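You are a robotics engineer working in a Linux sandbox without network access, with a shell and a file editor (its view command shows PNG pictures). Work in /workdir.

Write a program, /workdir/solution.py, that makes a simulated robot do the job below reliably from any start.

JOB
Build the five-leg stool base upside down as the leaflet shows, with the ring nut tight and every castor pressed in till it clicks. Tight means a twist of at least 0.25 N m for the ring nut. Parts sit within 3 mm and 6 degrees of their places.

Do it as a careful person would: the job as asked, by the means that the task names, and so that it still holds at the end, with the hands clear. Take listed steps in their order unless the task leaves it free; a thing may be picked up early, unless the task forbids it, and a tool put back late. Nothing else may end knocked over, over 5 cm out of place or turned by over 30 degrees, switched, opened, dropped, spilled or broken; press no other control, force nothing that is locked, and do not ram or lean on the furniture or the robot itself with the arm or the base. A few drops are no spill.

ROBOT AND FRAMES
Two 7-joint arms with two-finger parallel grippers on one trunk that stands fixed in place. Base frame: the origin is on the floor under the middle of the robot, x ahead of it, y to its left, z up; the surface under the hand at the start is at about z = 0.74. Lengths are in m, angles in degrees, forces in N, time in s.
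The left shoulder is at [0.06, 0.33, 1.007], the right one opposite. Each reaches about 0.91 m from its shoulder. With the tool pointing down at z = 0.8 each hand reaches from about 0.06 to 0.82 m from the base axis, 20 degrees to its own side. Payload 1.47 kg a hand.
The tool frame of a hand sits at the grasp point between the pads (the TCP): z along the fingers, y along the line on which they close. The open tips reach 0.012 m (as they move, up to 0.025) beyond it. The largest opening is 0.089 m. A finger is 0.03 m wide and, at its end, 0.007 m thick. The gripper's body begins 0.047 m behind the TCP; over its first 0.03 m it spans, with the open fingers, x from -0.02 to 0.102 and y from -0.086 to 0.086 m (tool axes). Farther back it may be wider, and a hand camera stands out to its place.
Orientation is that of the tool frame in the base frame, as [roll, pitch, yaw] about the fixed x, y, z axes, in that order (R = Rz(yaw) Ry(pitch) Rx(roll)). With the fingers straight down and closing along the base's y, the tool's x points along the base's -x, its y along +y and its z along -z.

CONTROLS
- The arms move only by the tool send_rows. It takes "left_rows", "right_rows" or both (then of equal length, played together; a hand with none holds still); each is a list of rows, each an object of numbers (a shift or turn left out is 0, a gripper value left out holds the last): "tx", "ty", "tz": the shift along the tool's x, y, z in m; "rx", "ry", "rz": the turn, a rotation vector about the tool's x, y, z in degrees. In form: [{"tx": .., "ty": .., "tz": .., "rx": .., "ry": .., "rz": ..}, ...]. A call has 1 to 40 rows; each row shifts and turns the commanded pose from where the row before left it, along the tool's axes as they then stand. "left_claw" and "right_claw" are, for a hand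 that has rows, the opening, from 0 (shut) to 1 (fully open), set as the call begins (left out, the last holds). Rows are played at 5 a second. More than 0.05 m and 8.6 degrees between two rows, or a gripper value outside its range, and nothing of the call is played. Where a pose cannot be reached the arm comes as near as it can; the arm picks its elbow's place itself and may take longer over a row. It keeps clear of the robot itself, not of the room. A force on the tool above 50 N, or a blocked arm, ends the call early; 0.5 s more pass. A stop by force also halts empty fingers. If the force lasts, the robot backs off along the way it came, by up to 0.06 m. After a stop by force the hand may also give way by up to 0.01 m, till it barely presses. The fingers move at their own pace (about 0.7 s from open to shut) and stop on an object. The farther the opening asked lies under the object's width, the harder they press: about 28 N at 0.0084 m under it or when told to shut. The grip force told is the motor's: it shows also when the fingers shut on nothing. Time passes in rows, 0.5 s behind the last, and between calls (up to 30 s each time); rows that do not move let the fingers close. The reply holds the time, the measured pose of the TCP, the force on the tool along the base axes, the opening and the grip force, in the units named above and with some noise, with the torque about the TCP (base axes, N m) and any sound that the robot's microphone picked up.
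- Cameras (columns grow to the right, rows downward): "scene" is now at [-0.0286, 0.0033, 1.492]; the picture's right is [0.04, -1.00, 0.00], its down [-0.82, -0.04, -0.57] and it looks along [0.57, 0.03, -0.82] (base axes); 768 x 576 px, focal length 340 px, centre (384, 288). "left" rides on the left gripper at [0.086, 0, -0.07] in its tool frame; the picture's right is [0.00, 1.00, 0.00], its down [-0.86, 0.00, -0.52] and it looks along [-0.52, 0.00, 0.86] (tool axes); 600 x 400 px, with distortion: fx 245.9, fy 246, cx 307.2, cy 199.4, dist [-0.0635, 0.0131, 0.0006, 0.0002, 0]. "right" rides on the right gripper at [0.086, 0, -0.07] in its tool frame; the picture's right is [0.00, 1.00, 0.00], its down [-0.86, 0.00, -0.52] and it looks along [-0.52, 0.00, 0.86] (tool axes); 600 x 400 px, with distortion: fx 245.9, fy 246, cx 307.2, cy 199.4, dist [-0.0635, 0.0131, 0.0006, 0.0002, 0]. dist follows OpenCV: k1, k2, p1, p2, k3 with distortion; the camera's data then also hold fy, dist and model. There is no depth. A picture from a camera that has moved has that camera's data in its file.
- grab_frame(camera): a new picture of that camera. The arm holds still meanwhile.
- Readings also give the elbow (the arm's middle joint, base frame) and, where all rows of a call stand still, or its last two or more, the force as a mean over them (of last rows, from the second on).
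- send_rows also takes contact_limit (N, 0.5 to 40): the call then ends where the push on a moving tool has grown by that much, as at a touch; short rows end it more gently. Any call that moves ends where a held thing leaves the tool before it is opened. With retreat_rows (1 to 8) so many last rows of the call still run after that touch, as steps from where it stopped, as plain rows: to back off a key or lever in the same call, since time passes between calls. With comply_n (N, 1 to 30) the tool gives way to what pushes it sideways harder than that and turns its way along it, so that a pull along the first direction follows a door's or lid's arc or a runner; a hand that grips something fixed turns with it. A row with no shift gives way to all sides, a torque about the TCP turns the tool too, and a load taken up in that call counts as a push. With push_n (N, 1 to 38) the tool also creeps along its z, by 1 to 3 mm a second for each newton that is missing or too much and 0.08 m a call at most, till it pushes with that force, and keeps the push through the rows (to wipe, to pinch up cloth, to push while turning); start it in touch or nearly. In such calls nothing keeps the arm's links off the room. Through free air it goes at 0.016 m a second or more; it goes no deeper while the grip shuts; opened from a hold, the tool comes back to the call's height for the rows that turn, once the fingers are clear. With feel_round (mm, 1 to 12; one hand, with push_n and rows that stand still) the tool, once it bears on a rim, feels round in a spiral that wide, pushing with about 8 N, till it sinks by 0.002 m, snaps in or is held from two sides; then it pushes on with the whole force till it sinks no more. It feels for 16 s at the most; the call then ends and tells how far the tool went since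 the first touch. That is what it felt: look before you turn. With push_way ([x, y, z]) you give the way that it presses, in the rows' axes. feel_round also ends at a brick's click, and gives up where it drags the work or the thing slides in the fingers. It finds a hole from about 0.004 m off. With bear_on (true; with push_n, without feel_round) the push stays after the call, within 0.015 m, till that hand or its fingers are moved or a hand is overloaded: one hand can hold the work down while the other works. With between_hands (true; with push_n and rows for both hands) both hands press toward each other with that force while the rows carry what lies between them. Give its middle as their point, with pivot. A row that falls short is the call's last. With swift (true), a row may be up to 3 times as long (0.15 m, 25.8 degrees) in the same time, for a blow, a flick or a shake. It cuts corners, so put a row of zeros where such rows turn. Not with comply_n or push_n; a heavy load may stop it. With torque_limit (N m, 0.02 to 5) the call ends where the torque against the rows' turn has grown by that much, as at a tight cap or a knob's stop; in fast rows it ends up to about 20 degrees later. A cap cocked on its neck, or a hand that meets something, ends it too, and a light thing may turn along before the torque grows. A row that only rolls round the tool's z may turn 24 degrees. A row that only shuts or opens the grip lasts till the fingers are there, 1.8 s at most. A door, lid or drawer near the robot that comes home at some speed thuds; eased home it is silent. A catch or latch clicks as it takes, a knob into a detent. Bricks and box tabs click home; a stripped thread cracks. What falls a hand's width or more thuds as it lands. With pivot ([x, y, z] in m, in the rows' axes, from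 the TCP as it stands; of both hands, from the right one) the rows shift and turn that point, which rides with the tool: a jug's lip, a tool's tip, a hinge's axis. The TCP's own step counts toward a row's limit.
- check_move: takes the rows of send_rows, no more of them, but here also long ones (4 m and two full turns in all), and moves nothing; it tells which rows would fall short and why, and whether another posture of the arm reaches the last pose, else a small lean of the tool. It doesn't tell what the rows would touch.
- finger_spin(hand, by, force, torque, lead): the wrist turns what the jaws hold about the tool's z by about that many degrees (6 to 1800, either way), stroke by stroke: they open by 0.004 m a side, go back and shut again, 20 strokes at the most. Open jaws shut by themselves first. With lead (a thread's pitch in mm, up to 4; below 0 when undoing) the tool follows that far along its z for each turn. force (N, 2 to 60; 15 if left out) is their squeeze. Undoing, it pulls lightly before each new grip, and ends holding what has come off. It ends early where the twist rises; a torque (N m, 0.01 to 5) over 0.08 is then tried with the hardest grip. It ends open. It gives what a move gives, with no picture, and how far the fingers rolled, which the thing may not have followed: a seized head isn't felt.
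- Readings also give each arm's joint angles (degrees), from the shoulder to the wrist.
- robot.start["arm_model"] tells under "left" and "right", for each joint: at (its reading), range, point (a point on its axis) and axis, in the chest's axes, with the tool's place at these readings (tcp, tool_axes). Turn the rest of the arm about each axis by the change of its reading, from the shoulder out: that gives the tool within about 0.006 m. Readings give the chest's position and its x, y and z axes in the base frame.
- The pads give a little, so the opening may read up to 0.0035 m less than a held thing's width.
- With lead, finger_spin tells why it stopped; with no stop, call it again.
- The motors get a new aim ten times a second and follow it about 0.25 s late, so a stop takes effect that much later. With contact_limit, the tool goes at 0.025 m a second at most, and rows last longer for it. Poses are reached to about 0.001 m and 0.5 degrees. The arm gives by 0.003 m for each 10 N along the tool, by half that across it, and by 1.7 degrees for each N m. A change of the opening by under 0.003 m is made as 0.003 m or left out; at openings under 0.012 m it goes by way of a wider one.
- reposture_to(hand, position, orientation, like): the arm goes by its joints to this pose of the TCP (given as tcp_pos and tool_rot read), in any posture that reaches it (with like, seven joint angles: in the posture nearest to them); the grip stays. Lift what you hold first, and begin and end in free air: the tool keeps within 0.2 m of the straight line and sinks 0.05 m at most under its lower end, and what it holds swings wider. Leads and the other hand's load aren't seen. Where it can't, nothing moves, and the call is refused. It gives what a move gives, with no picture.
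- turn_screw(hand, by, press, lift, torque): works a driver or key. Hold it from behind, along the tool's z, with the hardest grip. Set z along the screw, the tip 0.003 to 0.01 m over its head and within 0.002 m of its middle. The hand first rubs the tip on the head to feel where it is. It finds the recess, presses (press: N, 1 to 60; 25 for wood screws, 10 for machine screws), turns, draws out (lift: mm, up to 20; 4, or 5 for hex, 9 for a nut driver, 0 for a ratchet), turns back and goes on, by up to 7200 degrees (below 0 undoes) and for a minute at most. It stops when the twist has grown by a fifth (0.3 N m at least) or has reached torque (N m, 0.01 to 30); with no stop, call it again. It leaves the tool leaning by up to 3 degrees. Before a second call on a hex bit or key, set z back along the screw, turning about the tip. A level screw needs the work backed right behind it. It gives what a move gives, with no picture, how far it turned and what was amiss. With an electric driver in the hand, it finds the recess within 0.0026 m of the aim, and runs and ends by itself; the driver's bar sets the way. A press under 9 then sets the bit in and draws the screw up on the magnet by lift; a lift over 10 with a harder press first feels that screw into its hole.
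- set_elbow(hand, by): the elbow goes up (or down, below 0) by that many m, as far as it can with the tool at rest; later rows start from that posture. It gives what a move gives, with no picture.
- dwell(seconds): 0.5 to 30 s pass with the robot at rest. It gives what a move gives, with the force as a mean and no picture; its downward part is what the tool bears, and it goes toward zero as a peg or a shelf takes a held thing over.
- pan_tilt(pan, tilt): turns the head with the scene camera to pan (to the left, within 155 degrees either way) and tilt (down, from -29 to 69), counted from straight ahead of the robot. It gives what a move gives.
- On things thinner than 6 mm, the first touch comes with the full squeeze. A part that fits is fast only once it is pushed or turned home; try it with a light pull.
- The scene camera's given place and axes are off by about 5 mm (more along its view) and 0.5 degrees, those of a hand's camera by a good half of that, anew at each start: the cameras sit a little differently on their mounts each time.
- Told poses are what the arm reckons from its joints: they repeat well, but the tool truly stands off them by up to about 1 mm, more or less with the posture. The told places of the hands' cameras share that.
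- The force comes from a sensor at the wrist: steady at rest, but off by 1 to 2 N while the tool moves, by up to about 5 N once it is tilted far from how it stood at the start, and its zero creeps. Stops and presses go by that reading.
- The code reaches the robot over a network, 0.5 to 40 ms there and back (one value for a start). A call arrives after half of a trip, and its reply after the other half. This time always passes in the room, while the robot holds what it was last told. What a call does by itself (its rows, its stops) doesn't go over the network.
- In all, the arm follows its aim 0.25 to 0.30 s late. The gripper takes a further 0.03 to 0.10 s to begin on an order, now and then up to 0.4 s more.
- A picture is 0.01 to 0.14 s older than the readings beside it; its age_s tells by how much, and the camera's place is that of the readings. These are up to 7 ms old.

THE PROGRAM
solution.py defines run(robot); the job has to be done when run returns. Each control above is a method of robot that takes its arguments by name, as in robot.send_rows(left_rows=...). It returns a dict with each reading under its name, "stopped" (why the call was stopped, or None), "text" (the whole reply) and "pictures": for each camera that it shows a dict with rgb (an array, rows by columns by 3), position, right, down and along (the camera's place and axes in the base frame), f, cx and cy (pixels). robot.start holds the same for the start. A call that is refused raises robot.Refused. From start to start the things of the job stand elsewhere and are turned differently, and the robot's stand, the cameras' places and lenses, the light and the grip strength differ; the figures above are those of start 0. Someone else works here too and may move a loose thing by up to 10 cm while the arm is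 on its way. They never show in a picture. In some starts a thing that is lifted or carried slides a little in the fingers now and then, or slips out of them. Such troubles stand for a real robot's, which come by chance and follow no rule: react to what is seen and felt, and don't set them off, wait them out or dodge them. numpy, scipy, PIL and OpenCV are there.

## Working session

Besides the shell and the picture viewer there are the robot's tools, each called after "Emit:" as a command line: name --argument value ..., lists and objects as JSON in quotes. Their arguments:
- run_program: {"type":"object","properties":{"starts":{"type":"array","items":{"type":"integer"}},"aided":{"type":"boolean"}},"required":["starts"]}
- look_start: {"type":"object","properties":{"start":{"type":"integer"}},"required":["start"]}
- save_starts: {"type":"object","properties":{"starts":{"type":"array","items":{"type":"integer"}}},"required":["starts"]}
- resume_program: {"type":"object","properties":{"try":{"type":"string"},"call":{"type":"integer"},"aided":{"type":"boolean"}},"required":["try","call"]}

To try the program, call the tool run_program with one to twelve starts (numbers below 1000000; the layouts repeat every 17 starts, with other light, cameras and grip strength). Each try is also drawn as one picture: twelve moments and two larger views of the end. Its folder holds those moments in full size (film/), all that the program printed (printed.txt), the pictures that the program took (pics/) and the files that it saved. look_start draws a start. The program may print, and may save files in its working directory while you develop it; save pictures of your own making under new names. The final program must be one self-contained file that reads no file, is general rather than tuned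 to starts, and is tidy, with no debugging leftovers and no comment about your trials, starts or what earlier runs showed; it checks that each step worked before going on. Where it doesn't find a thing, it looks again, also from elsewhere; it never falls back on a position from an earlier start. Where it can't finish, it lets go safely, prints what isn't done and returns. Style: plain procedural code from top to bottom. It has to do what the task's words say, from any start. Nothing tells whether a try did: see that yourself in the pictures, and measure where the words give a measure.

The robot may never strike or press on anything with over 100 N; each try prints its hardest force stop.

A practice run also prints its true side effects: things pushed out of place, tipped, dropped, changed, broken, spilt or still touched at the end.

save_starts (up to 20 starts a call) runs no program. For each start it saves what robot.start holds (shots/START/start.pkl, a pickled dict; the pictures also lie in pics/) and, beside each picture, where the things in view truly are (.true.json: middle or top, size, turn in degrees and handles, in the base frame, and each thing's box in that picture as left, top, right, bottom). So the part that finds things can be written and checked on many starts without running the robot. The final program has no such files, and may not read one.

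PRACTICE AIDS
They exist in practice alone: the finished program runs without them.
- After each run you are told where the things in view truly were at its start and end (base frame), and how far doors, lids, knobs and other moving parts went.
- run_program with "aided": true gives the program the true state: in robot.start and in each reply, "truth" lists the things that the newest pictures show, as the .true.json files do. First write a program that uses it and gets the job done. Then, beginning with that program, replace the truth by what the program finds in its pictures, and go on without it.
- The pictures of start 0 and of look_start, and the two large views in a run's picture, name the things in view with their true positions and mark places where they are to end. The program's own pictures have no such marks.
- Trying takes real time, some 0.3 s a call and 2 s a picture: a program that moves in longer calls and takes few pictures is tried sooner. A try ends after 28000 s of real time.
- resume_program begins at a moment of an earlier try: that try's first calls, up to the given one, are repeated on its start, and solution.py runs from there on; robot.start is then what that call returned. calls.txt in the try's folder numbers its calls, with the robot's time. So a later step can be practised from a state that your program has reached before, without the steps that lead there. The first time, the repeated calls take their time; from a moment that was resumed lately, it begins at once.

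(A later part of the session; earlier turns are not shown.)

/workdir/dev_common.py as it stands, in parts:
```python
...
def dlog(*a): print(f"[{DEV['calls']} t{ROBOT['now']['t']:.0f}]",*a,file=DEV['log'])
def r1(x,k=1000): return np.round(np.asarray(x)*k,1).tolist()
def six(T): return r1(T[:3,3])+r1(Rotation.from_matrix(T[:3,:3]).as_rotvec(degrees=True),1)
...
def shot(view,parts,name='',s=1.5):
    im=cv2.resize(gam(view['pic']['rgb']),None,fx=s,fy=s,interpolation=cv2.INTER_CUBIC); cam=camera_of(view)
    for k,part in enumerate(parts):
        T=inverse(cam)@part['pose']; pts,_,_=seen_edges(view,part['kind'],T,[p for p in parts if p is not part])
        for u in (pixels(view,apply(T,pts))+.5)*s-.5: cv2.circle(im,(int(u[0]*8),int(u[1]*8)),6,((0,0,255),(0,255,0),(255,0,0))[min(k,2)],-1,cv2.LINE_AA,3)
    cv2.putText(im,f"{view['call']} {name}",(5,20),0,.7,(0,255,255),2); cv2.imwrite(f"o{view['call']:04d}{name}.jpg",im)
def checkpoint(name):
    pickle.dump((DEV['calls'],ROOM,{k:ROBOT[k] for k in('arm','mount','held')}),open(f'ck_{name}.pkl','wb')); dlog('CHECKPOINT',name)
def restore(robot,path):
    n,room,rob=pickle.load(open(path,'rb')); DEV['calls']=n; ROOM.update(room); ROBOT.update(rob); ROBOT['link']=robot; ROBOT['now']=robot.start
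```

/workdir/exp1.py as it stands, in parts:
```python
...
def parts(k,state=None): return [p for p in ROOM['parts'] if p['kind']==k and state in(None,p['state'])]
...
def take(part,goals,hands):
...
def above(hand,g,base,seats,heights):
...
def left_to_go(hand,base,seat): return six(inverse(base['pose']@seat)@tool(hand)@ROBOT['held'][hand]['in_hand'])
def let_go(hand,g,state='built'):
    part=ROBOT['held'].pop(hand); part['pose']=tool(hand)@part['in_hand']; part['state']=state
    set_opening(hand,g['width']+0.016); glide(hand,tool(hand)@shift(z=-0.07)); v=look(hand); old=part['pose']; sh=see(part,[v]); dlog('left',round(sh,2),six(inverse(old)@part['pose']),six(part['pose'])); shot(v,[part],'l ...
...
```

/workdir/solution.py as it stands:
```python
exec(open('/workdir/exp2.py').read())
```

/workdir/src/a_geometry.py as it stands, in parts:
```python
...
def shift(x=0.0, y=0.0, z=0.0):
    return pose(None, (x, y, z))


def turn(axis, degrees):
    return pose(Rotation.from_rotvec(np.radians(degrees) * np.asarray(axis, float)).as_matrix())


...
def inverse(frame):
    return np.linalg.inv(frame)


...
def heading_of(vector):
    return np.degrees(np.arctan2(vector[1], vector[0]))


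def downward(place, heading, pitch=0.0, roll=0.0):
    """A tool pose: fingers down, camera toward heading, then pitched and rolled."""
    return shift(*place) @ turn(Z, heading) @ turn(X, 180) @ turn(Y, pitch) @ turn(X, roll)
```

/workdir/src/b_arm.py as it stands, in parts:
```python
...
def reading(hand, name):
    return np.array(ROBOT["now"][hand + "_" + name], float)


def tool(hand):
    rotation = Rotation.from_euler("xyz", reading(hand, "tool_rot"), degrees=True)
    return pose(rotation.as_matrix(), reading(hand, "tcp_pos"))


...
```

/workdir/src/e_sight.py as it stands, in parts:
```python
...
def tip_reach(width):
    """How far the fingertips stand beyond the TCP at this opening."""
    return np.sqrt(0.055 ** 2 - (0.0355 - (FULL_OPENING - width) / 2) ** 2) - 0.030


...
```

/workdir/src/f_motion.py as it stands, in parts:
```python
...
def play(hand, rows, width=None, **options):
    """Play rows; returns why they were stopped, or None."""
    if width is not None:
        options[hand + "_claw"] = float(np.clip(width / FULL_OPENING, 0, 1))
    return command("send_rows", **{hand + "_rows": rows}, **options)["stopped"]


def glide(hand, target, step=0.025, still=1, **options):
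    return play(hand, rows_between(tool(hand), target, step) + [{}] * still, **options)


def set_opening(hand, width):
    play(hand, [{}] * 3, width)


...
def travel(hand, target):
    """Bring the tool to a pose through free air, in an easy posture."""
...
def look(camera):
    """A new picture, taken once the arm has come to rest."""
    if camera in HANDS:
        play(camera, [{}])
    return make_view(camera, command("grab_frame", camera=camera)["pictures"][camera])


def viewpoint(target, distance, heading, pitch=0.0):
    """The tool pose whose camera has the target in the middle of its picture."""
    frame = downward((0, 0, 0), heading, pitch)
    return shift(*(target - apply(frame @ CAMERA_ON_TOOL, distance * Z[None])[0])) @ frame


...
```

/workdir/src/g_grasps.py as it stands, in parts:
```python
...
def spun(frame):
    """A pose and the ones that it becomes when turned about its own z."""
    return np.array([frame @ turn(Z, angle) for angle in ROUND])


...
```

```bash
cd /workdir; cat dev_common.py exp1.py exp2.py exp_common.py dv.py mont.py; cat t_ortho.py; head -c 5000 v/truth.txt
```

```text
import pickle, json, glob, sys, time, os, traceback
for f in sorted(glob.glob('/workdir/src/[a-z]_*.py')): exec(compile(open(f).read(),f,'exec'))
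DEV={'calls':0,'pics':0,'log':open('dev.txt','w',1)}
def dlog(*a): print(f"[{DEV['calls']} t{ROBOT['now']['t']:.0f}]",*a,file=DEV['log'])
def r1(x,k=1000): return np.round(np.asarray(x)*k,1).tolist()
def six(T): return r1(T[:3,3])+r1(Rotation.from_matrix(T[:3,:3]).as_rotvec(degrees=True),1)
_command=command
def command(name,**a):
    DEV['calls']+=1; t0=ROBOT['now']['t']; r=_command(name,**a)
    if name=='grab_frame':
        DEV['pic']=r['pictures'][a['camera']]; DEV['truth']=r.get('truth'); return r
    h=a.get('hand') or ('left' if 'left_rows' in a else 'right')
    extra={k:v for k,v in a.items() if not k.endswith('rows') and k not in('hand','like','position','orientation')}
    if r.get('stopped') or name not in('send_rows','reposture_to') or any(k in a for k in('contact_limit','push_n','comply_n','torque_limit')) or 'sound' in r or 'heard' in r['text']:
        txt=' | '.join(l for l in r['text'].split('\n') if not l.startswith(('left','right','t:','chest','head')))
        dlog('   ',name,h,extra,'F',r1(reading(h,'contact_force'),1),'w',r1(opening(h)),'z',r1(tool(h)[2,3]),'Tz',reading(h,'wrist_torque')[2],txt[:260])
    return r
_make_view=make_view
def make_view(camera,picture):
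    v=_make_view(camera,picture); v['pic']=picture; v['call']=DEV['calls']; return v
def gam(rgb,g=0.7): return (255*(rgb[:,:,::-1]/255.)**g).astype(np.uint8)
def shot(view,parts,name='',s=1.5):
    im=cv2.resize(gam(view['pic']['rgb']),None,fx=s,fy=s,interpolation=cv2.INTER_CUBIC); cam=camera_of(view)
    for k,part in enumerate(parts):
        T=inverse(cam)@part['pose']; pts,_,_=seen_edges(view,part['kind'],T,[p for p in parts if p is not part])
        for u in (pixels(view,apply(T,pts))+.5)*s-.5: cv2.circle(im,(int(u[0]*8),int(u[1]*8)),6,((0,0,255),(0,255,0),(255,0,0))[min(k,2)],-1,cv2.LINE_AA,3)
    cv2.putText(im,f"{view['call']} {name}",(5,20),0,.7,(0,255,255),2); cv2.imwrite(f"o{view['call']:04d}{name}.jpg",im)
def checkpoint(name):
    pickle.dump((DEV['calls'],ROOM,{k:ROBOT[k] for k in('arm','mount','held')}),open(f'ck_{name}.pkl','wb')); dlog('CHECKPOINT',name)
def restore(robot,path):
    n,room,rob=pickle.load(open(path,'rb')); DEV['calls']=n; ROOM.update(room); ROBOT.update(rob); ROBOT['link']=robot; ROBOT['now']=robot.start
exec(open('/workdir/dev_common.py').read())
def seed(robot):
    ROBOT['link']=robot; ROBOT['now']=robot.start; learn_arms(robot.start); ROBOT['mount']={c:np.eye(4) for c in('left','right','scene')}
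    ROOM.update(front=0.23,wall=-0.555,back=0.72)
    for t in robot.start['truth']:
        c=t['centre']; k=t['name'].split()[-1]; z=t['foot_top_z'][0]
        T={'leg':shift(*c[:2],z)@turn(Z,t['yaw'])@shift(-.1075),'hub':shift(*c[:2],z)@turn(Z,t['yaw']+18),'castor':shift(*c)@turn(Z,t['yaw'])@turn(Y,3)@shift(-.0172,0,-.0413)}.get(k,shift(*c[:2],z))
        ROOM['parts'].append(dict(kind=k,pose=T,state='loose'))
        if k=='plate': ROOM['parts'].append(dict(kind='tray',pose=shift(c[0]-.09,c[1]-.069,.74),state='fixed'))
def parts(k,state=None): return [p for p in ROOM['parts'] if p['kind']==k and state in(None,p['state'])]
def calib(hand):
    hub=parts('hub')[0]; V=[]; h0=-40 if hand=='left' else 45
    for h,p in ((h0,31),(h0-80,5),(h0+80,5),(h0+140,15)):
        try: travel(hand,viewpoint(hub['pose'][:3,3]+[0,0,.046],0.22,h,p))
        except Failed as e: dlog(e); continue
        V.append(look(hand)); dlog('cam',six(inverse(CAMERA_ON_TOOL)@inverse(tool(hand))@V[-1]['told']))
    base=[inverse(camera_of(v)) for v in V]
    x,sh,n=align([(v,'hub',()) for v in V],lambda x:[inverse(nudge(x[6:]))@b@hub['pose']@nudge(x[:6]) for b in base],[.005,.005,.0005,.002,.002,.05]+[.003]*3+[.005]*3,(10,5,2.5,2.5))
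    ROBOT['mount'][hand]=nudge(x[6:]); hub['pose']=hub['pose']@nudge(x[:6]); dlog('mount',hand,r1(x),sh)
def take(part,goals,hands):
    t0=time.process_time(); cost,hand,g=plan_carry(part,goals,hands,2.5); dlog('plan',part['kind'],hand,round(cost,2),six(g['pose']),'cpu %.1f'%(time.process_time()-t0))
    park(other(hand)); set_opening(hand,g['width']+0.02)
    travel(hand,part['pose']@g['pose']@shift(z=-0.075)); v=look(hand); old=part['pose']; sh=see(part,[v]); dlog('seen',round(sh,2),six(inverse(old)@part['pose'])); shot(v,[part],part['kind'])
    glide(hand,part['pose']@g['pose']@shift(z=-0.05)); glide(hand,part['pose']@g['pose'],contact_limit=6); dlog('miss',six(inverse(part['pose']@g['pose'])@tool(hand)))
    play(hand,[{}]*3,0); dlog('closed',r1(opening(hand)),reading(hand,'finger_force'),reading(hand,'contact_force'))
    part['in_hand']=inverse(g['pose']); part['state']='held'; ROBOT['held'][hand]=part
    glide(hand,shift(z=0.07)@tool(hand),still=3); dlog('lifted',r1(opening(hand)),reading(hand,'contact_force'),reading(hand,'wrist_torque'))
    if opening(hand)<g['width']-0.006:
        dlog('LOST'); ROBOT['held'].pop(hand); part['state']='loose'; DEV['lost']=DEV.get('lost',0)+1
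        if DEV['lost']>3: raise Failed('lost')
        return take(part,goals,hands)
    v=look(hand); sh=see_held(hand,v); dlog('held',round(sh,2),six(part['in_hand']@g['pose'])); shot(v,[part],'held')
    return hand,g
def above(hand,g,base,seats,heights):
    part=ROBOT['held'][hand]
    c=effort(hand,(base['pose']@seats)@inverse(part['in_hand']),g['width'],things_but(base)); seat=seats[c.argmin()]; dlog('goal cost',c.min())
    travel(hand,shift(z=heights[0])@base['pose']@seat@inverse(part['in_hand']))
    for h in heights[1:]:
        v=look(hand); a=part['in_hand']; b=base['pose']; s1=see_held(hand,v); s2=see(base,[v]); shot(v,[part,base],'over')
        dlog('over %.2f %.2f'%(s1,s2),'hand',six(inverse(a)@part['in_hand']),'base',six(inverse(b)@base['pose']),'off',six(inverse(base['pose']@seat)@part['pose']))
        T=shift(z=h)@base['pose']@seat@inverse(part['in_hand']); glide(hand,T); dlog('  miss',six(inverse(T)@tool(hand)))
    return seat
def left_to_go(hand,base,seat): return six(inverse(base['pose']@seat)@tool(hand)@ROBOT['held'][hand]['in_hand'])
def let_go(hand,g,state='built'):
    part=ROBOT['held'].pop(hand); part['pose']=tool(hand)@part['in_hand']; part['state']=state
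    set_opening(hand,g['width']+0.016); glide(hand,tool(hand)@shift(z=-0.07)); v=look(hand); old=part['pose']; sh=see(part,[v]); dlog('left',round(sh,2),six(inverse(old)@part['pose']),six(part['pose'])); shot(v,[part],'left')
def run(robot):
    seed(robot); park('right'); calib('left'); park('left'); calib('right'); park('right')
    hub=parts('hub')[0]; site=shift(0.44,0.08,0.74); hand,g=take(hub,np.array([site@turn(Z,72*k) for k in range(5)]),('left',))
    G=np.array([site@turn(Z,72*k) for k in range(5)]); goal=G[effort(hand,G@inverse(hub['in_hand']),g['width'],things_but()).argmin()]
    travel(hand,shift(z=0.05)@goal@inverse(hub['in_hand'])); glide(hand,shift(z=0.008)@goal@inverse(hub['in_hand'])); glide(hand,shift(z=-0.004)@goal@inverse(hub['in_hand']),step=0.003,contact_limit=6); let_go(hand,g)
    checkpoint('hub'); free=list(range(5))
    for n,leg in enumerate(sorted(parts('leg'),key=lambda p:middle_of(p)[1])):
        k=free.pop(0); seats=np.array([turn(Z,72*k)@shift(0.035)])
        hand,g=take(leg,hub['pose']@seats,('left',)); seat=above(hand,g,hub,seats,[0.07,0.043,0.043,0.043])
        glide(hand,shift(z=-0.046)@tool(hand),step=0.005,contact_limit=8,**({'comply_n':3} if n%2 else {})); dlog('to go',left_to_go(hand,hub,seat)); let_go(hand,g)
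    checkpoint('legs')
exec(open('/workdir/exp1.py').read())
def run(robot):
    restore(robot,'/workdir/runs/009_start1/ck_nut.pkl'); hub=parts('hub')[0]; hand='right'
    nut=ROBOT['held'].pop(hand); nut['pose']=tool(hand)@nut['in_hand']; nut['state']='built'; set_opening(hand,0.07)
    glide(hand,shift(z=0.04)@tool(hand)); v=look(hand); dlog(see(nut,[v]),six(nut['pose'])); shot(v,[nut],'nut')
    c=nut['pose'][:3,3].copy(); z=c[2]+0.0255
    h0=heading_of(c-[0.06,-0.33,0])+120
    q,_=postures_for(hand,downward((c[0],c[1],z+0.03),h0)[None]); swing(hand,downward((c[0],c[1],z+0.03),h0),q[0]); glide(hand,downward((c[0],c[1],z),h0))
    for k in range(8):
        play(hand,[{}]*2,0); dlog('grip',r1(opening(hand)),r1(reading(hand,'joint angles'),1),r1(tool(hand)[:3,3]))
        stop=play(hand,[{'rz':12}]*20,push_n=2,torque_limit=0.15); dlog('turned',r1(reading(hand,'joint angles'),1),r1(tool(hand)[:3,3]))
        if stop:
            for j in range(8):
                play(hand,[{'rz':1}]*4+[{}]*2); dlog('slow',reading(hand,'wrist_torque'),reading(hand,'contact_force'),round(heading_of(tool(hand)[:3,0]),1),r1(tool(hand)[2,3]))
        z=tool(hand)[2,3]; set_opening(hand,0.068)
        if stop: break
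        q,_=postures_for(hand,downward((c[0],c[1],z),h0)[None]); swing(hand,downward((c[0],c[1],z),h0),q[0])
    glide(hand,shift(z=0.07)@tool(hand)); nut['pose'][2,3]=0.802; v=look(hand); dlog(see(nut,[v]),six(nut['pose'])); shot(v,[nut],'nut')
    for leg in parts('leg'): dlog(see(leg,[v],(2,2,.5,.2,.2,3)),six(leg['pose']))
    checkpoint('tight')
import time, pickle
for f in ('a_geometry','b_arm'): exec(open('/workdir/src/%s.py'%f).read())
def jump(hand, T):
    q,c=postures_for(hand,T[None],joints(other(hand)),joints(hand))
    if not np.isfinite(c[0]): return False
    Q=np.linspace(joints(hand),q[0],20)
    g=arm_gap(hand,Q,joints(other(hand))).min()
    if g<0.005: print('path gap',hand,round(g,3)); return False
    try:
        r=command('reposture_to',hand=hand,position=T[:3,3].tolist(),orientation=Rotation.from_matrix(T[:3,:3]).as_euler('xyz',degrees=True).tolist(),like=np.degrees(q[0]).tolist())
    except ROBOT['link'].Refused as e:
        print('refused',str(e)[:100]); return False
    if r['stopped']: print(r['stopped'][:100])
    return True
def glide(hand,T,step=0.04,still=0,**kw):
    T0=tool(hand); rv=Rotation.from_matrix(T0[:3,:3].T@T[:3,:3]).as_rotvec(); d=T[:3,3]-T0[:3,3]
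    n=int(max(1,np.ceil(length(d)/step),np.ceil(np.degrees(length(rv))/8)))
    rows=[dict(zip(('tx','ty','tz','rx','ry','rz'),map(float,[*((T0[:3,:3]@Rotation.from_rotvec(rv*i/n).as_matrix()).T@d/n),*(np.degrees(rv)/n)]))) for i in range(n)]
    if 'claw' in kw: kw[hand+'_claw']=kw.pop('claw')
    return command('send_rows',**{hand+'_rows':rows+[{}]*still},**kw)
LOG=[]
def snap(hand,tag=''):
    r=command('grab_frame',camera=hand)
    p=dict(r['pictures'][hand]); p.update(hand=hand,tag=tag,truth=r.get('truth'),now={k:v for k,v in ROBOT['now'].items() if k not in('pictures','truth')})
    LOG.append(p); return p
def view(target,dist,heading,pitch=0,roll=0):
    T=downward((0,0,0),heading,pitch,roll)
    return shift(*(np.array(target)-T[:3,:3]@(np.array([-0.518,0,0.855])*dist+[0.086,0,-0.07])))@T
def begin(robot):
    ROBOT['link']=robot; ROBOT['now']=robot.start; learn_arms(robot.start)
def rough_room(c):
    xs=np.arange(0.12,1.2,0.003); ys=np.arange(-0.75,0.8,0.003)
    XX,YY=np.meshgrid(xs,ys,indexing='ij')
    P=np.stack([XX,YY,XX*0+0.74],-1)-c['position']
    z=P@c['along']; u=P@c['right']/z*c['f']+c['cx']; v=P@c['down']/z*c['f']+c['cy']
    im=np.log(cv2.remap(c['rgb'].astype('f'),u.astype('f'),v.astype('f'),cv2.INTER_LINEAR).mean(2)+10)
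    step=np.median(ndimage.gaussian_filter1d(im[:,(ys>-0.15)&(ys<0.3)],1,axis=0,order=1),axis=1)
    front=xs[(xs<0.5)&(step>0.08)][-1]
    val=np.median(ndimage.gaussian_filter1d(im[(xs>front+0.02)&(xs<front+0.75)],2.5,axis=1,order=2),axis=0)
    ROOM.update(front=front,wall=ys[np.argmax(val*(ys<-0.42))]+0.012,back=front+0.48)
def survey(robot):
    rough_room(robot.start['pictures']['scene'])
    LOG.append(dict(robot.start['pictures']['scene'],hand='scene',tag='start',truth=robot.start.get('truth')))
    T=tool('right')
    if T[1,3]<-0.35: glide('right',shift(0.1,0.2,0)@T)
    if tool('right')[1,3]>-0.15: glide('right',shift(0,-0.1,0)@tool('right'))
    f=ROOM['front']; w=ROOM['wall']; x0=max(0.43,f+0.14); x1=min(0.68,f+0.38)
    for hand,T in [('left',downward((x0+0.02,0.45,1.0),0)),('left',downward((x1+0.02,0.47,1.0),0,31)),('left',downward((x1,0.42,1.0),-90)),('left',downward((x0+0.06,0.2,1.0),-30,20)),('left',downward((x0,0.42,1.0),-90)),
      ('right',downward((x0+0.02,w+0.24,1.0),0)),('right',downward((x0,w+0.19,1.0),-90,20)),('right',downward((x1,w+0.19,1.0),-90,20)),('right',downward((x1+0.02,w+0.22,1.0),0,31)),('right',downward((x1,w+0.27,1.0),90)),('right',downward((x0+0.08,-0.04,1.0),30,20)),('right',downward((x0,w+0.28,1.0),90))]:
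        if jump(hand,T): snap(hand,'survey')
    snap('scene','survey')
def things(name):
    seen={}
    for p in LOG:
        for t in p['truth'] or []:
            if name in t['name']: seen[tuple(t['centre'])]=t
    return [seen[k] for k in sorted(seen)]
def save():
    pickle.dump(LOG,open('log.pkl','wb'))
import pickle, json, glob, sys, time
for f in sorted(glob.glob('/workdir/src/[a-z]_*.py')): exec(compile(open(f).read(),f,'exec'))
def load(s,run='006'): return pickle.load(open(f'/workdir/runs/{run}_start{s}/log.pkl','rb'))
def loadpic(f):
    d=json.load(open(f[:-4]+'.json')); d={k:(np.array(v) if isinstance(v,list) else v) for k,v in d.items()}
    d['rgb']=cv2.imread(f)[:,:,::-1].copy(); d['hand']=f[:-4].split('_')[-1]; return d
def things(L,name):
    seen={}
    for p in L:
        for t in p['truth'] or []:
            if name in t['name']: seen[tuple(t['centre'])]=t
    return [seen[k] for k in sorted(seen)]
def gam(rgb,g=0.7): return (255*(rgb[:,:,::-1]/255.)**g).astype(np.uint8)
def grid(ims,cols,out):
    h=max(i.shape[0] for i in ims); w=max(i.shape[1] for i in ims)
    M=np.zeros((h*((len(ims)+cols-1)//cols),w*cols,3),np.uint8)
    for k,i in enumerate(ims): M[k//cols*h:k//cols*h+i.shape[0],k%cols*w:k%cols*w+i.shape[1]]=i
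    cv2.imwrite(out,M)
def rawproj(p,P):
    P=P-p['position']; z=P@p['along']; x=P@p['right']/z; y=P@p['down']/z
    if 'dist' in p:
        k1,k2,p1,p2,k3=p['dist']; r=x*x+y*y; g=1+k1*r+k2*r*r
        x,y=x*g+2*p1*x*y+p2*(r+2*x*x),y*g+p1*(r+2*y*y)+2*p2*x*y
    return np.stack([x*p['f']+p['cx'],y*p.get('fy',p['f'])+p['cy']],-1)
def crop(p,c,size,px=400):
    uv=rawproj(p,np.array(c)); h=size*p['f']/((np.array(c)-p['position'])@p['along'])/2; s=px/(2*h)
    M=np.array([[s,0,px/2-s*uv[0]],[0,s,px/2-s*uv[1]]]); return cv2.warpAffine(gam(p['rgb']),M,(px,px),flags=cv2.INTER_CUBIC)
def views_of(s,run='006'):
    L=load(s,run); st=pickle.load(open(f'/workdir/shots/{s%17}/start.pkl','rb')); learn_arms(st); V=[]
    ROBOT['mount']={c:np.eye(4) for c in ('left','right','scene')}
    for p in L:
        ROBOT['now']=p.get('now',st); v=make_view(p['hand'],p); v['tag']=p['tag']; v['pic']=p; V.append(v)
    return L,V
def overlay(view,parts,c=None,size=None,px=500,others=()):
    cam=camera_of(view); p=view['pic']
    if c is None: s=px/600; M=np.array([[s,0,0],[0,s,0]]); sh=(px,int(view['rgb'].shape[0]*s))
    else:
        l=apply(inverse(cam),np.array(c)[None])[0]; uv=pixels(view,l); s=px/(size*p['f']/l[2]); M=np.array([[s,0,px/2-s*uv[0]],[0,s,px/2-s*uv[1]]]); sh=(px,px)
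    im=cv2.warpAffine(gam(p['rgb']),M,sh,flags=cv2.INTER_CUBIC)
    for part in parts:
        T=inverse(cam)@part['pose']; pts,_,_=seen_edges(view,part['kind'],T,others)
        for u in pixels(view,apply(T,pts))@M[:,:2].T+M[:,2]: cv2.circle(im,(int(u[0]*8),int(u[1]*8)),8,(0,0,255),-1,cv2.LINE_AA,3)
    return im
import sys
from PIL import Image, ImageDraw
out=sys.argv[1]; cols=int(sys.argv[2]); sc=float(sys.argv[3]); fs=sys.argv[4:]
ims=[Image.open(f).convert('RGB') for f in fs]
w=int(max(i.width for i in ims)*sc); h=int(max(i.height for i in ims)*sc)
M=Image.new('RGB',(w*cols,h*((len(ims)+cols-1)//cols)))
for k,im in enumerate(ims):
    im=im.point(lambda v:int(255*(v/255)**0.7))
    im=im.resize((int(im.width*sc),int(im.height*sc)),Image.LANCZOS)
    ImageDraw.Draw(im).text((3,3),fs[k].split('/')[-1],fill=(255,255,0))
    M.paste(im,((k%cols)*w,(k//cols)*h))
M.save(out)
def ortho(V,z,xs,ys):
    P=np.stack([*np.meshgrid(xs,ys,indexing='ij'),np.full((len(xs),len(ys)),z)],-1); acc=[]
    for v in V:
        l=apply(inverse(camera_of(v)),P); uv=pixels(v,l); im=sample(v['rgb'],uv); ok=in_picture(v,uv)&(l[...,2]>0.05)
        h=behind_hands(v,P[::4,::4].reshape(-1,3),0.004).reshape(P[::4,::4].shape[:2]); ok&=~cv2.resize(h.astype(np.uint8),ok.shape[::-1],interpolation=cv2.INTER_NEAREST).astype(bool)
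        im[~ok]=np.nan; acc.append(im)
    return np.nan_to_num(np.nanmedian(acc,0))
def orthopic(V,z,x0,x1,y0,y1,d):
    xs=np.arange(x0,x1,d); ys=np.arange(y0,y1,d)
    im=gam(ortho(V,z,xs,ys)).transpose(1,0,2)[::-1].copy()
    for x in np.arange(np.ceil(x0*10)/10,x1-.01,0.1): cv2.putText(im,'%.1f'%x,(int((x-x0)/d),12),0,.4,(0,0,255)); im[:20,int((x-x0)/d)]=(0,0,255)
    for y in np.arange(np.ceil(y0*10)/10,y1-.01,0.1): r=len(ys)-1-int((y-y0)/d); cv2.putText(im,'%.1f'%y,(0,r),0,.4,(0,0,255)); im[r,:30]=(0,0,255)
    return im
start 0
   base leg [0.319, 0.511, 0.775] [0.215, 0.036, 0.046] 80.0 0 [0.752, 0.797] 
   base leg [0.405, 0.54, 0.775] [0.215, 0.036, 0.046] 77.0 0 [0.752, 0.797] 
   base leg [0.486, 0.489, 0.775] [0.215, 0.036, 0.046] 71.0 0 [0.752, 0.797] 
   base leg [0.569, 0.502, 0.775] [0.215, 0.036, 0.046] 77.0 0 [0.752, 0.797] 
   base leg [0.662, 0.48, 0.775] [0.215, 0.036, 0.046] -107.0 0 [0.752, 0.797] 
   grey castor [0.389, -0.53, 0.774] [0.055, 0.048, 0.083] 49.0 129 [0.726, 0.821] 
   grey castor [0.405, -0.428, 0.796] [0.055, 0.048, 0.083] 0.0 3 [0.753, 0.839] 
   grey castor [0.489, -0.428, 0.796] [0.055, 0.048, 0.083] 0.0 3 [0.753, 0.839] 
   locking plate [0.575, -0.272, 0.768] [0.114, 0.114, 0.016] -90.0 0 [0.76, 0.776] 
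   ring nut [0.311, -0.277, 0.761] [0.055, 0.055, 0.018] 162.0 0 [0.752, 0.77] 
   slotted hub [0.444, 0.114, 0.777] [0.124, 0.124, 0.075] 144.0 0 [0.74, 0.815] 
   socket insert [0.332, -0.368, 0.767] [0.023, 0.023, 0.031] -10.0 0 [0.752, 0.783] 
   socket insert [0.378, -0.376, 0.767] [0.023, 0.023, 0.031] -123.0 0 [0.752, 0.783] 
   socket insert [0.449, -0.367, 0.767] [0.023, 0.023, 0.031] -149.0 0 [0.752, 0.783] 
   socket insert [0.617, -0.363, 0.767] [0.023, 0.023, 0.031] 46.0 0 [0.752, 0.783] 
   socket insert [0.726, -0.168, 0.755] [0.023, 0.023, 0.031] 6.0 0 [0.74, 0.771] 
start 1
   base leg [0.305, 0.474, 0.775] [0.215, 0.036, 0.046] 64.0 0 [0.752, 0.797] 
   base leg [0.403, 0.516, 0.775] [0.215, 0.036, 0.046] 85.0 0 [0.752, 0.797] 
   base leg [0.453, 0.433, 0.775] [0.215, 0.036, 0.046] 89.0 0 [0.752, 0.797] 
   base leg [0.569, 0.471, 0.775] [0.215, 0.036, 0.046] -81.0 0 [0.752, 0.797] 
   base leg [0.654, 0.496, 0.775] [0.215, 0.036, 0.046] 85.0 0 [0.752, 0.797] 
   grey castor [0.311, -0.428, 0.796] [0.055, 0.048, 0.083] 0.0 3 [0.753, 0.839] 
   grey castor [0.395, -0.428, 0.796] [0.055, 0.048, 0.083] 0.0 3 [0.753, 0.839] 
   grey castor [0.479, -0.428, 0.796] [0.055, 0.048, 0.083] 0.0 3 [0.753, 0.839] 
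   locking plate [0.565, -0.272, 0.768] [0.114, 0.114, 0.016] -90.0 0 [0.76, 0.776] 
   ring nut [0.35, -0.162, 0.749] [0.055, 0.055, 0.018] 53.0 0 [0.74, 0.758] 
   slotted hub [0.469, 0.121, 0.777] [0.124, 0.124, 0.075] 106.0 0 [0.74, 0.815] 
   socket insert [0.307, -0.358, 0.767] [0.023, 0.023, 0.031] -90.0 0 [0.752, 0.783] 
   socket insert [0.365, -0.361, 0.767] [0.023, 0.023, 0.031] 93.0 0 [0.752, 0.783] 
   socket insert [0.454, -0.363, 0.767] [0.023, 0.023, 0.031] 111.0 0 [0.752, 0.783] 
   socket insert [0.547, -0.371, 0.767] [0.023, 0.023, 0.031] -68.0 0 [0.752, 0.783] 
   socket insert [0.695, -0.19, 0.755] [0.023, 0.023, 0.031] -134.0 0 [0.74, 0.771] 
start 2
   base leg [0.275, 0.572, 0.775] [0.215, 0.036, 0.046] 67.0 0 [0.752, 0.797] 
   base leg [0.372, 0.548, 0.775] [0.215, 0.036, 0.046] 90.0 0 [0.752, 0.797] 
   base leg [0.453, 0.588, 0.775] [0.215, 0.036, 0.046] 87.0 0 [0.752, 0.797] 
   base leg [0.54, 0.549, 0.775] [0.215, 0.036, 0.046] 90.0 0 [0.752, 0.797] 
   base leg [0.66, 0.408, 0.773] [0.215, 0.036, 0.046] 66.0 7 [0.737, 0.809] 
   grey castor [0.328, -0.343, 0.787] [0.055, 0.048, 0.083] -83.0 122 [0.742, 0.833] 
   grey castor [0.413, -0.371, 0.791] [0.055, 0.048, 0.083] -87.0 10 [0.745, 0.837] 
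   grey castor [0.489, -0.378, 0.796] [0.055, 0.048, 0.083] 0.0 3 [0.753, 0.839] 
   locking plate [0.575, -0.222, 0.768] [0.114, 0.114, 0.016] -90.0 0 [0.76, 0.776] 
   ring nut [0.288, -0.161, 0.758] [0.055, 0.055, 0.018] -163.0 21 [0.738, 0.778] 
   slotted hub [0.457, 0.141, 0.777] [0.124, 0.124, 0.075] -135.0 0 [0.74, 0.815] 
   socket insert [0.244, -0.319, 0.75] [0.023, 0.023, 0.031] 80.0 81 [0.732, 0.768] 
   socket insert [0.318, -0.288, 0.762] [0.023, 0.023, 0.031] -55.0 81 [0.748, 0.777] 
   socket insert [0.401, -0.308, 0.767] [0.023, 0.023, 0.031] -90.0 0 [0.752, 0.783] 
   socket insert [0.579, -0.324, 0.767] [0.023, 0.023, 0.031] -76.0 0 [0.752, 0.783] 
   socket insert [0.662, -0.116, 0.75] [0.023, 0.023, 0.031] -175.0 81 [0.732, 0.768] 
start 3
   base leg [0.394, 0.509, 0.775] [0.215, 0.036, 0.046] 84.0 0 [0.752, 0.797] 
   base leg [0.51, 0.5, 0.775] [0.215, 0.036, 0.046] 94.0 0 [0.752, 0.797] 
   base leg [0.594, 0.506, 0.775] [0.215, 0.036, 0.046] 94.0 0 [0.752, 0.797] 
   base leg [0.678, 0.512, 0.775] [0.215, 0.036, 0.046] 94.0 0 [0.752, 0.797] 
   base leg [0.8, 0.435, 0.775] [0.215, 0.036, 0.046] 54.0 0 [0.752, 0.797] 
   grey castor [0.464, -0.52, 0.774] [0.055, 0.048, 0.083] 148.0 129 [0.726, 0.821] 
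   grey castor [0.505, -0.428, 0.796] [0.055, 0.048, 0.083] 0.0 3 [0.753, 0.839] 
   grey castor [0.589, -0.428, 0.796] [0.055, 0.048, 0.083] 0.0 3 [0.753, 0.839] 
   locking plate [0.675, -0.272, 0.768] [0.114, 0.114, 0.016] -90.0 0 [0.76, 0.776] 
   ring nut [0.545, -0.202, 0.759] [0.055, 0.055, 0.018] -41.0 22 [0.736, 0.781] 
   slotted hub [0.643, 0.039, 0.777] [0.124, 0.124, 0.075] -60.0 0 [0.74, 0.815] 
   socket insert [0.417, -0.358, 0.767] [0.023, 0.023, 0.031] -90.0 0 [0.752, 0.783] 
   socket insert [0.501, -0.358, 
```

View /workdir/start0/pics/000_scene.png

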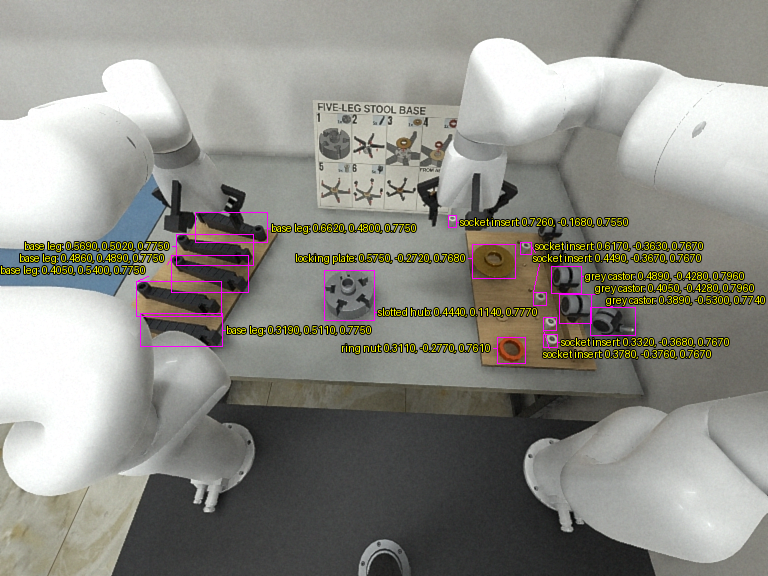

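View /workdir/runs/003_start0/pics/038_right.png

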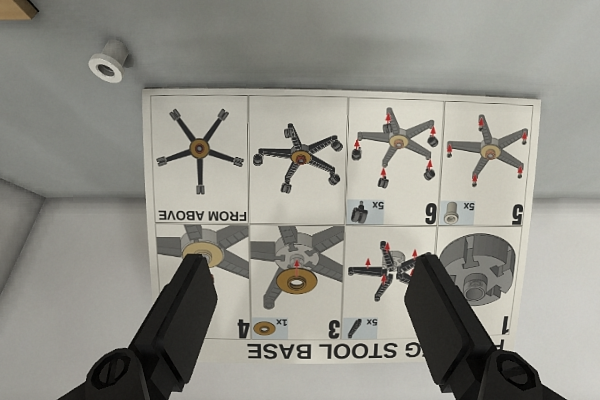

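```bash
cd /workdir; python3 -c "
import cv2
im=cv2.imread('runs/003_start0/pics/038_right.png')[90:230,140:545][::-1,::-1]
cv2.imwrite('v/leaf.png',cv2.resize(im,None,fx=4,fy=4,interpolation=cv2.INTER_CUBIC))"; ls runs; ls runs/003_start0/pics | tail -12; tail -5 runs/010_start1/dev.txt; ls runs/010_start1 runs/010_start1/film
```

```text
002_start0
003_start0
004_start0
004_start10
005_start0
006_start0
006_start11
006_start12
006_start13
006_start14
006_start16
006_start2
006_start3
006_start5
006_start7
006_start8
006_start9
007_start1
008_start1
009_start1
010_start1
028_right.json
028_right.png
031_right.json
031_right.png
033_right.json
033_right.png
035_right.json
035_right.png
038_right.json
038_right.png
040_scene.json
040_scene.png
[251 t344] 0.2954352323602313 [475.8, 81.3, 740.0, -0.4, 0.8, -1.0]
[251 t344] 0.06596125451242747 [449.9, 111.1, 740.0, -0.5, 0.4, 71.0]
[251 t344] 0.1044599380221918 [414.8, 101.0, 740.0, -0.9, -0.3, 144.9]
[251 t344] 0.031005102438788415 [458.4, 50.6, 739.9, 0.5, 0.3, -76.5]
[251 t344] CHECKPOINT tight
runs/010_start1:
calls.txt
ck_tight.pkl
dev.txt
film
film.png
o0219nut.jpg
o0251nut.jpg
pics
printed.txt
solution.py

runs/010_start1/film:
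00_212s.png
01_225s.png
02_237s.png
03_237s.png
04_251s.png
05_267s.png
06_281s.png
07_300s.png
08_321s.png
09_321s.png
10_340s.png
11_344s.png
```

View /workdir/v/leaf.png

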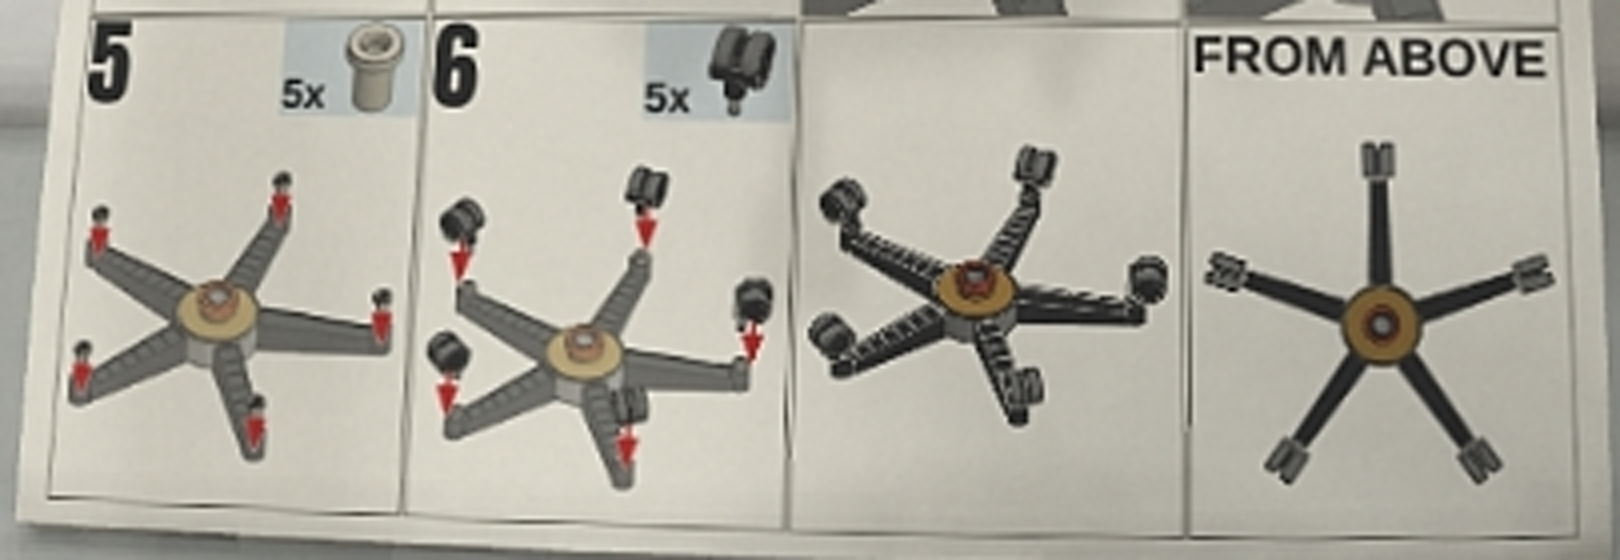

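```bash
cd /workdir; cat > exp3.py <<'EOF'
exec(open('/workdir/exp1.py').read())
def trace(hand,base,seat,n,step):
    out=[]
    for j in range(n):
        play(hand,[{'tz':step}]+[{}]*2); F=reading(hand,'contact_force')
        txt=ROBOT['now']['text']
        out.append((r1(tool(hand)[2,3]),r1(F,1),'click' in txt))
        if F[2]>25 or F[2]<-25: break
    dlog('trace',out)
def run(robot):
    restore(robot,'/workdir/runs/010_start1/ck_tight.pkl'); hub=parts('hub')[0]; hand='right'
    legs=parts('leg'); c=shift(0.44,0.08,0.74)
    nut=parts('nut')[0]; c=shift(*nut['pose'][:2,3],0.74)
    hub['pose']=c@turn(Z,-25)
    for k,leg in enumerate(legs): leg['pose']=hub['pose']@turn(Z,72*k)@shift(.035)
    parts('plate')[0]['pose']=hub['pose']@shift(z=.046); nut['pose']=hub['pose']@shift(z=.062)
    V=[]
    for h in (0,90,-90):
        travel(hand,viewpoint(c[:3,3]+[0,0,.04],0.3,h,20)); V.append(look(hand))
    for leg in legs: dlog(see(leg,V,(4,4,.5,.2,.2,4)),six(leg['pose']))
    for v in V: shot(v,legs,'legs')
    checkpoint('refit')
    order=[legs[0],legs[4],legs[3]]
    for n,(ins,leg) in enumerate(zip(sorted(parts('insert'),key=lambda p:-p['pose'][0,3]),order)):
        seats=spun(shift(0.2024,0,0.0144))
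        hand,g=take(ins,leg['pose']@seats,('right',)); seat=above(hand,g,leg,seats,[0.06,0.035,0.031,0.031])
        if n==0:
            glide(hand,shift(z=-0.034)@tool(hand),step=0.003,contact_limit=3); dlog('to go',left_to_go(hand,leg,seat))
            trace(hand,leg,seat,10,0.001); dlog('to go',left_to_go(hand,leg,seat))
        else:
            glide(hand,shift(z=-0.025)@tool(hand),step=0.003,contact_limit=12); dlog('to go',left_to_go(hand,leg,seat))
        let_go(hand,g); dlog('rel',six(inverse(leg['pose']@seat)@ins['pose']))
        set_opening(hand,0); top=ins['pose']@shift(z=0.0311)
        T=downward(top[:3,3]+[0,0,tip_reach(0)+0.006],heading_of(tool(hand)[:3,0])); glide(hand,T)
        glide(hand,shift(z=-0.03)@tool(hand),step=0.003,contact_limit=3); dlog('touch',r1(tool(hand)[2,3]-tip_reach(0)))
        if n==0: trace(hand,leg,seat,20,0.001)
        else: play(hand,[{}]*15,push_n=30)
        dlog('pressed',r1(tool(hand)[2,3]-tip_reach(0)),reading(hand,'contact_force'))
        glide(hand,shift(z=0.05)@tool(hand)); set_opening(hand,0.06); ins['pose']=leg['pose']@seat; v=look(hand); dlog(see(leg,[v],(2,2,1,.2,.2,.3)),see(ins,[v],(1,1,3,.5,.5,.1)),six(inverse(leg['pose']@seat)@ins['pose'])); shot(v,[ins,leg],'home')
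        ins['pose']=leg['pose']@seat
    checkpoint('inserts')
    for n,(cas,leg) in enumerate(zip(sorted(parts('castor'),key=lambda p:-p['pose'][0,3]),order)):
        seats=np.array([shift(0.2024,0,0.019)])
        hand,g=take(cas,leg['pose']@seats,('right',)); seat=above(hand,g,leg,seats,[0.06,0.035,0.031,0.031])
        glide(hand,shift(z=-0.034)@tool(hand),step=0.003,contact_limit=3); dlog('to go',left_to_go(hand,leg,seat))
        if n==0: trace(hand,leg,seat,30,0.001)
        else: play(hand,[{}]*20,push_n=35)
        dlog('to go',left_to_go(hand,leg,seat),reading(hand,'wrist_torque')); dlog(ROBOT['now']['text'])
        let_go(hand,g); dlog('rel',six(inverse(leg['pose']@seat)@cas['pose']))
    checkpoint('castors')
EOF
echo "exec(open('/workdir/exp3.py').read())" > solution.py
```

```text
(no output)
```

Emit:
resume_program --try "010_start1" --call 251

```text
start 1: the program crashed; ended at 355 s after 9 calls; force stops 0; side effects: none; picture: runs/011_start1/film.png
truly, at the start (base frame, m): slotted hub middle [0.469, 0.121, 0.777], turned 106.0 degrees; locking plate middle [0.565, -0.272, 0.768], turned -90.0 degrees; base leg middle [0.305, 0.474, 0.775], turned 64.0 degrees; socket insert middle [0.307, -0.358, 0.767], turned -90.0 degrees; base leg middle [0.403, 0.516, 0.775], turned 85.0 degrees; socket insert middle [0.365, -0.361, 0.767], turned 93.0 degrees; base leg middle [0.453, 0.433, 0.775], turned 89.0 degrees; socket insert middle [0.454, -0.363, 0.767], turned 111.0 degrees; base leg middle [0.569, 0.471, 0.775], turned -81.0 degrees; socket insert middle [0.547, -0.371, 0.767], turned -68.0 degrees; base leg middle [0.654, 0.496, 0.775], turned 85.0 degrees; socket insert middle [0.695, -0.19, 0.755], turned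 -134.0 degrees; ring nut middle [0.35, -0.162, 0.749], turned 53.0 degrees; grey castor middle [0.311, -0.428, 0.796], turned 0.0 degrees; grey castor middle [0.395, -0.428, 0.796], turned 0.0 degrees; grey castor middle [0.479, -0.428, 0.796], turned 0.0 degrees
truly, at the end (base frame, m): slotted hub middle [0.44, 0.08, 0.777], turned 26.0 degrees; locking plate middle [0.44, 0.079, 0.794], turned -153.0 degrees; base leg middle [0.3, 0.056, 0.763], turned -169.0 degrees; socket insert middle [0.307, -0.358, 0.767], turned -90.0 degrees; base leg middle [0.567, 0.018, 0.763], turned -25.0 degrees; socket insert middle [0.365, -0.361, 0.767], turned 93.0 degrees; base leg middle [0.539, 0.182, 0.763], turned 47.0 degrees; base leg middle [0.373, 0.206, 0.763], turned 119.0 degrees; base leg middle [0.42, -0.06, 0.763], turned -97.0 degrees; socket insert middle [0.695, -0.19, 0.755], turned -134.0 degrees; ring nut middle [0.44, 0.08, 0.811], turned 41.0 degrees; grey castor middle [0.311, -0.428, 0.796], turned 0.0 degrees; grey castor middle [0.637, -0.42, 0.791], turned -155.0 degrees; leg board middle [0.487, 0.509, 0.746], turned -95.0 degrees
Traceback (most recent call last):
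  File "<string>", line 26, in run
  File "<string>", line 21, in take
TypeError: 'NoneType' object is not subscriptable
```

```bash
cd /workdir; cat runs/011_start1/dev.txt; python3 mont.py v/m.png 3 0.6 runs/011_start1/o*.jpg
```

```text
[260 t355] 0.6043298786743367 [470.5, 64.5, 739.5, 0.0, 0.3, -25.2]
[260 t355] 0.567453439238188 [465.5, 104.6, 739.7, -0.1, 0.1, 47.0]
[260 t355] 0.6235833629194952 [424.5, 113.2, 739.6, -0.4, 0.2, 118.9]
[260 t355] 0.6027314935812397 [404.4, 76.1, 739.6, 0.4, 0.1, -169.3]
[260 t355] 0.5627802675445102 [434.0, 48.1, 739.8, -0.1, -0.1, -97.2]
[260 t355] CHECKPOINT refit
```

View /workdir/v/m.png

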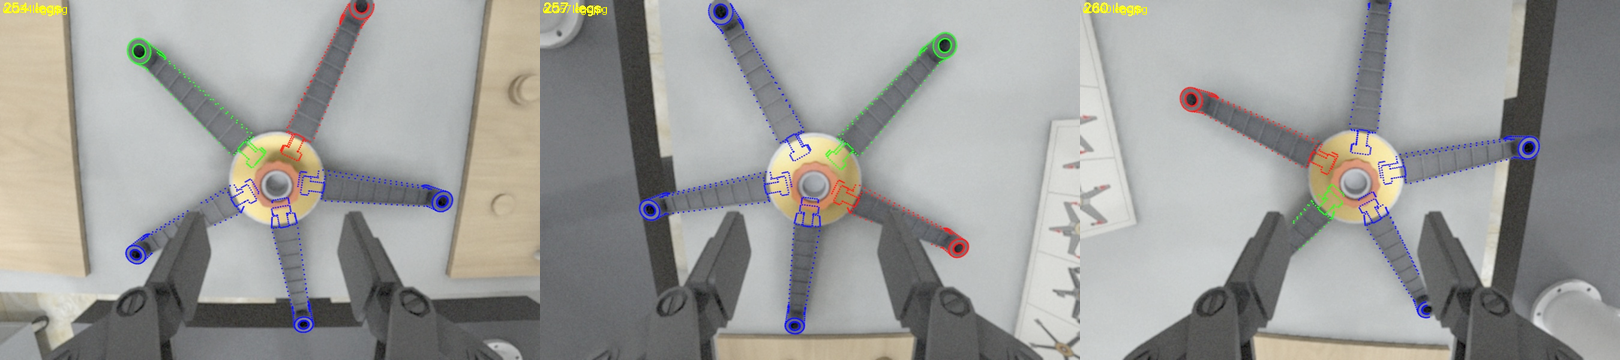

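```bash
cd /workdir; python3 - <<'EOF'
s=open('exp3.py').read()
a=s.index("    restore("); b=s.index("    order=")
s=s[:a]+"    restore(robot,'/workdir/runs/011_start1/ck_refit.pkl'); hub=parts('hub')[0]; hand='right'; legs=parts('leg'); ROOM['back']=0.76\n"+s[b:]
s=s.replace("sorted(parts('insert'),key=lambda p:-p['pose'][0,3])","sorted(parts('insert'),key=lambda p:-p['pose'][0,3])[1:]")
open('exp3.py','w').write(s)
EOF
```

```text
(no output)
```

Emit:
resume_program --try "011_start1" --call 260

```text
start 1: the program crashed; ended at 422 s after 60 calls; force stops 0; side effects: none; picture: runs/012_start1/film.png
truly, at the start (base frame, m): slotted hub middle [0.469, 0.121, 0.777], turned 106.0 degrees; locking plate middle [0.565, -0.272, 0.768], turned -90.0 degrees; base leg middle [0.305, 0.474, 0.775], turned 64.0 degrees; socket insert middle [0.307, -0.358, 0.767], turned -90.0 degrees; base leg middle [0.403, 0.516, 0.775], turned 85.0 degrees; socket insert middle [0.365, -0.361, 0.767], turned 93.0 degrees; base leg middle [0.453, 0.433, 0.775], turned 89.0 degrees; socket insert middle [0.454, -0.363, 0.767], turned 111.0 degrees; base leg middle [0.569, 0.471, 0.775], turned -81.0 degrees; socket insert middle [0.547, -0.371, 0.767], turned -68.0 degrees; base leg middle [0.654, 0.496, 0.775], turned 85.0 degrees; socket insert middle [0.695, -0.19, 0.755], turned -134.0 degrees; ring nut middle [0.35, -0.162, 0.749], turned 53.0 degrees; grey castor middle [0.311, -0.428, 0.796], turned 0.0 degrees; grey castor middle [0.395, -0.428, 0.796], turned 0.0 degrees; grey castor middle [0.479, -0.428, 0.796], turned 0.0 degrees
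truly, at the end (base frame, m): slotted hub middle [0.44, 0.08, 0.777], turned 27.0 degrees; locking plate middle [0.441, 0.079, 0.794], turned -153.0 degrees; base leg middle [0.3, 0.056, 0.763], turned -169.0 degrees; socket insert middle [0.307, -0.358, 0.767], turned -90.0 degrees; base leg middle [0.568, 0.018, 0.763], turned -25.0 degrees; socket insert middle [0.365, -0.361, 0.767], turned 93.0 degrees; base leg middle [0.539, 0.182, 0.763], turned 47.0 degrees; socket insert middle [0.454, -0.363, 0.767], turned 111.0 degrees; base leg middle [0.373, 0.205, 0.763], turned 119.0 degrees; socket insert middle [0.652, -0.021, 0.771], turned 4.0 degrees; base leg middle [0.42, -0.06, 0.763], turned -97.0 degrees; socket insert middle [0.695, -0.19, 0.755], turned -134.0 degrees; ring nut middle [0.44, 0.08, 0.811], turned 41.0 degrees; grey castor middle [0.311, -0.428, 0.796], turned 0.0 degrees; grey castor middle [0.395, -0.428, 0.796], turned 0.0 degrees; grey castor middle [0.479, -0.428, 0.796], turned 0.0 degrees
Traceback (most recent call last):
  File "<string>", line 15, in run
  File "<string>", line 21, in take
TypeError: 'NoneType' object is not subscriptable
```

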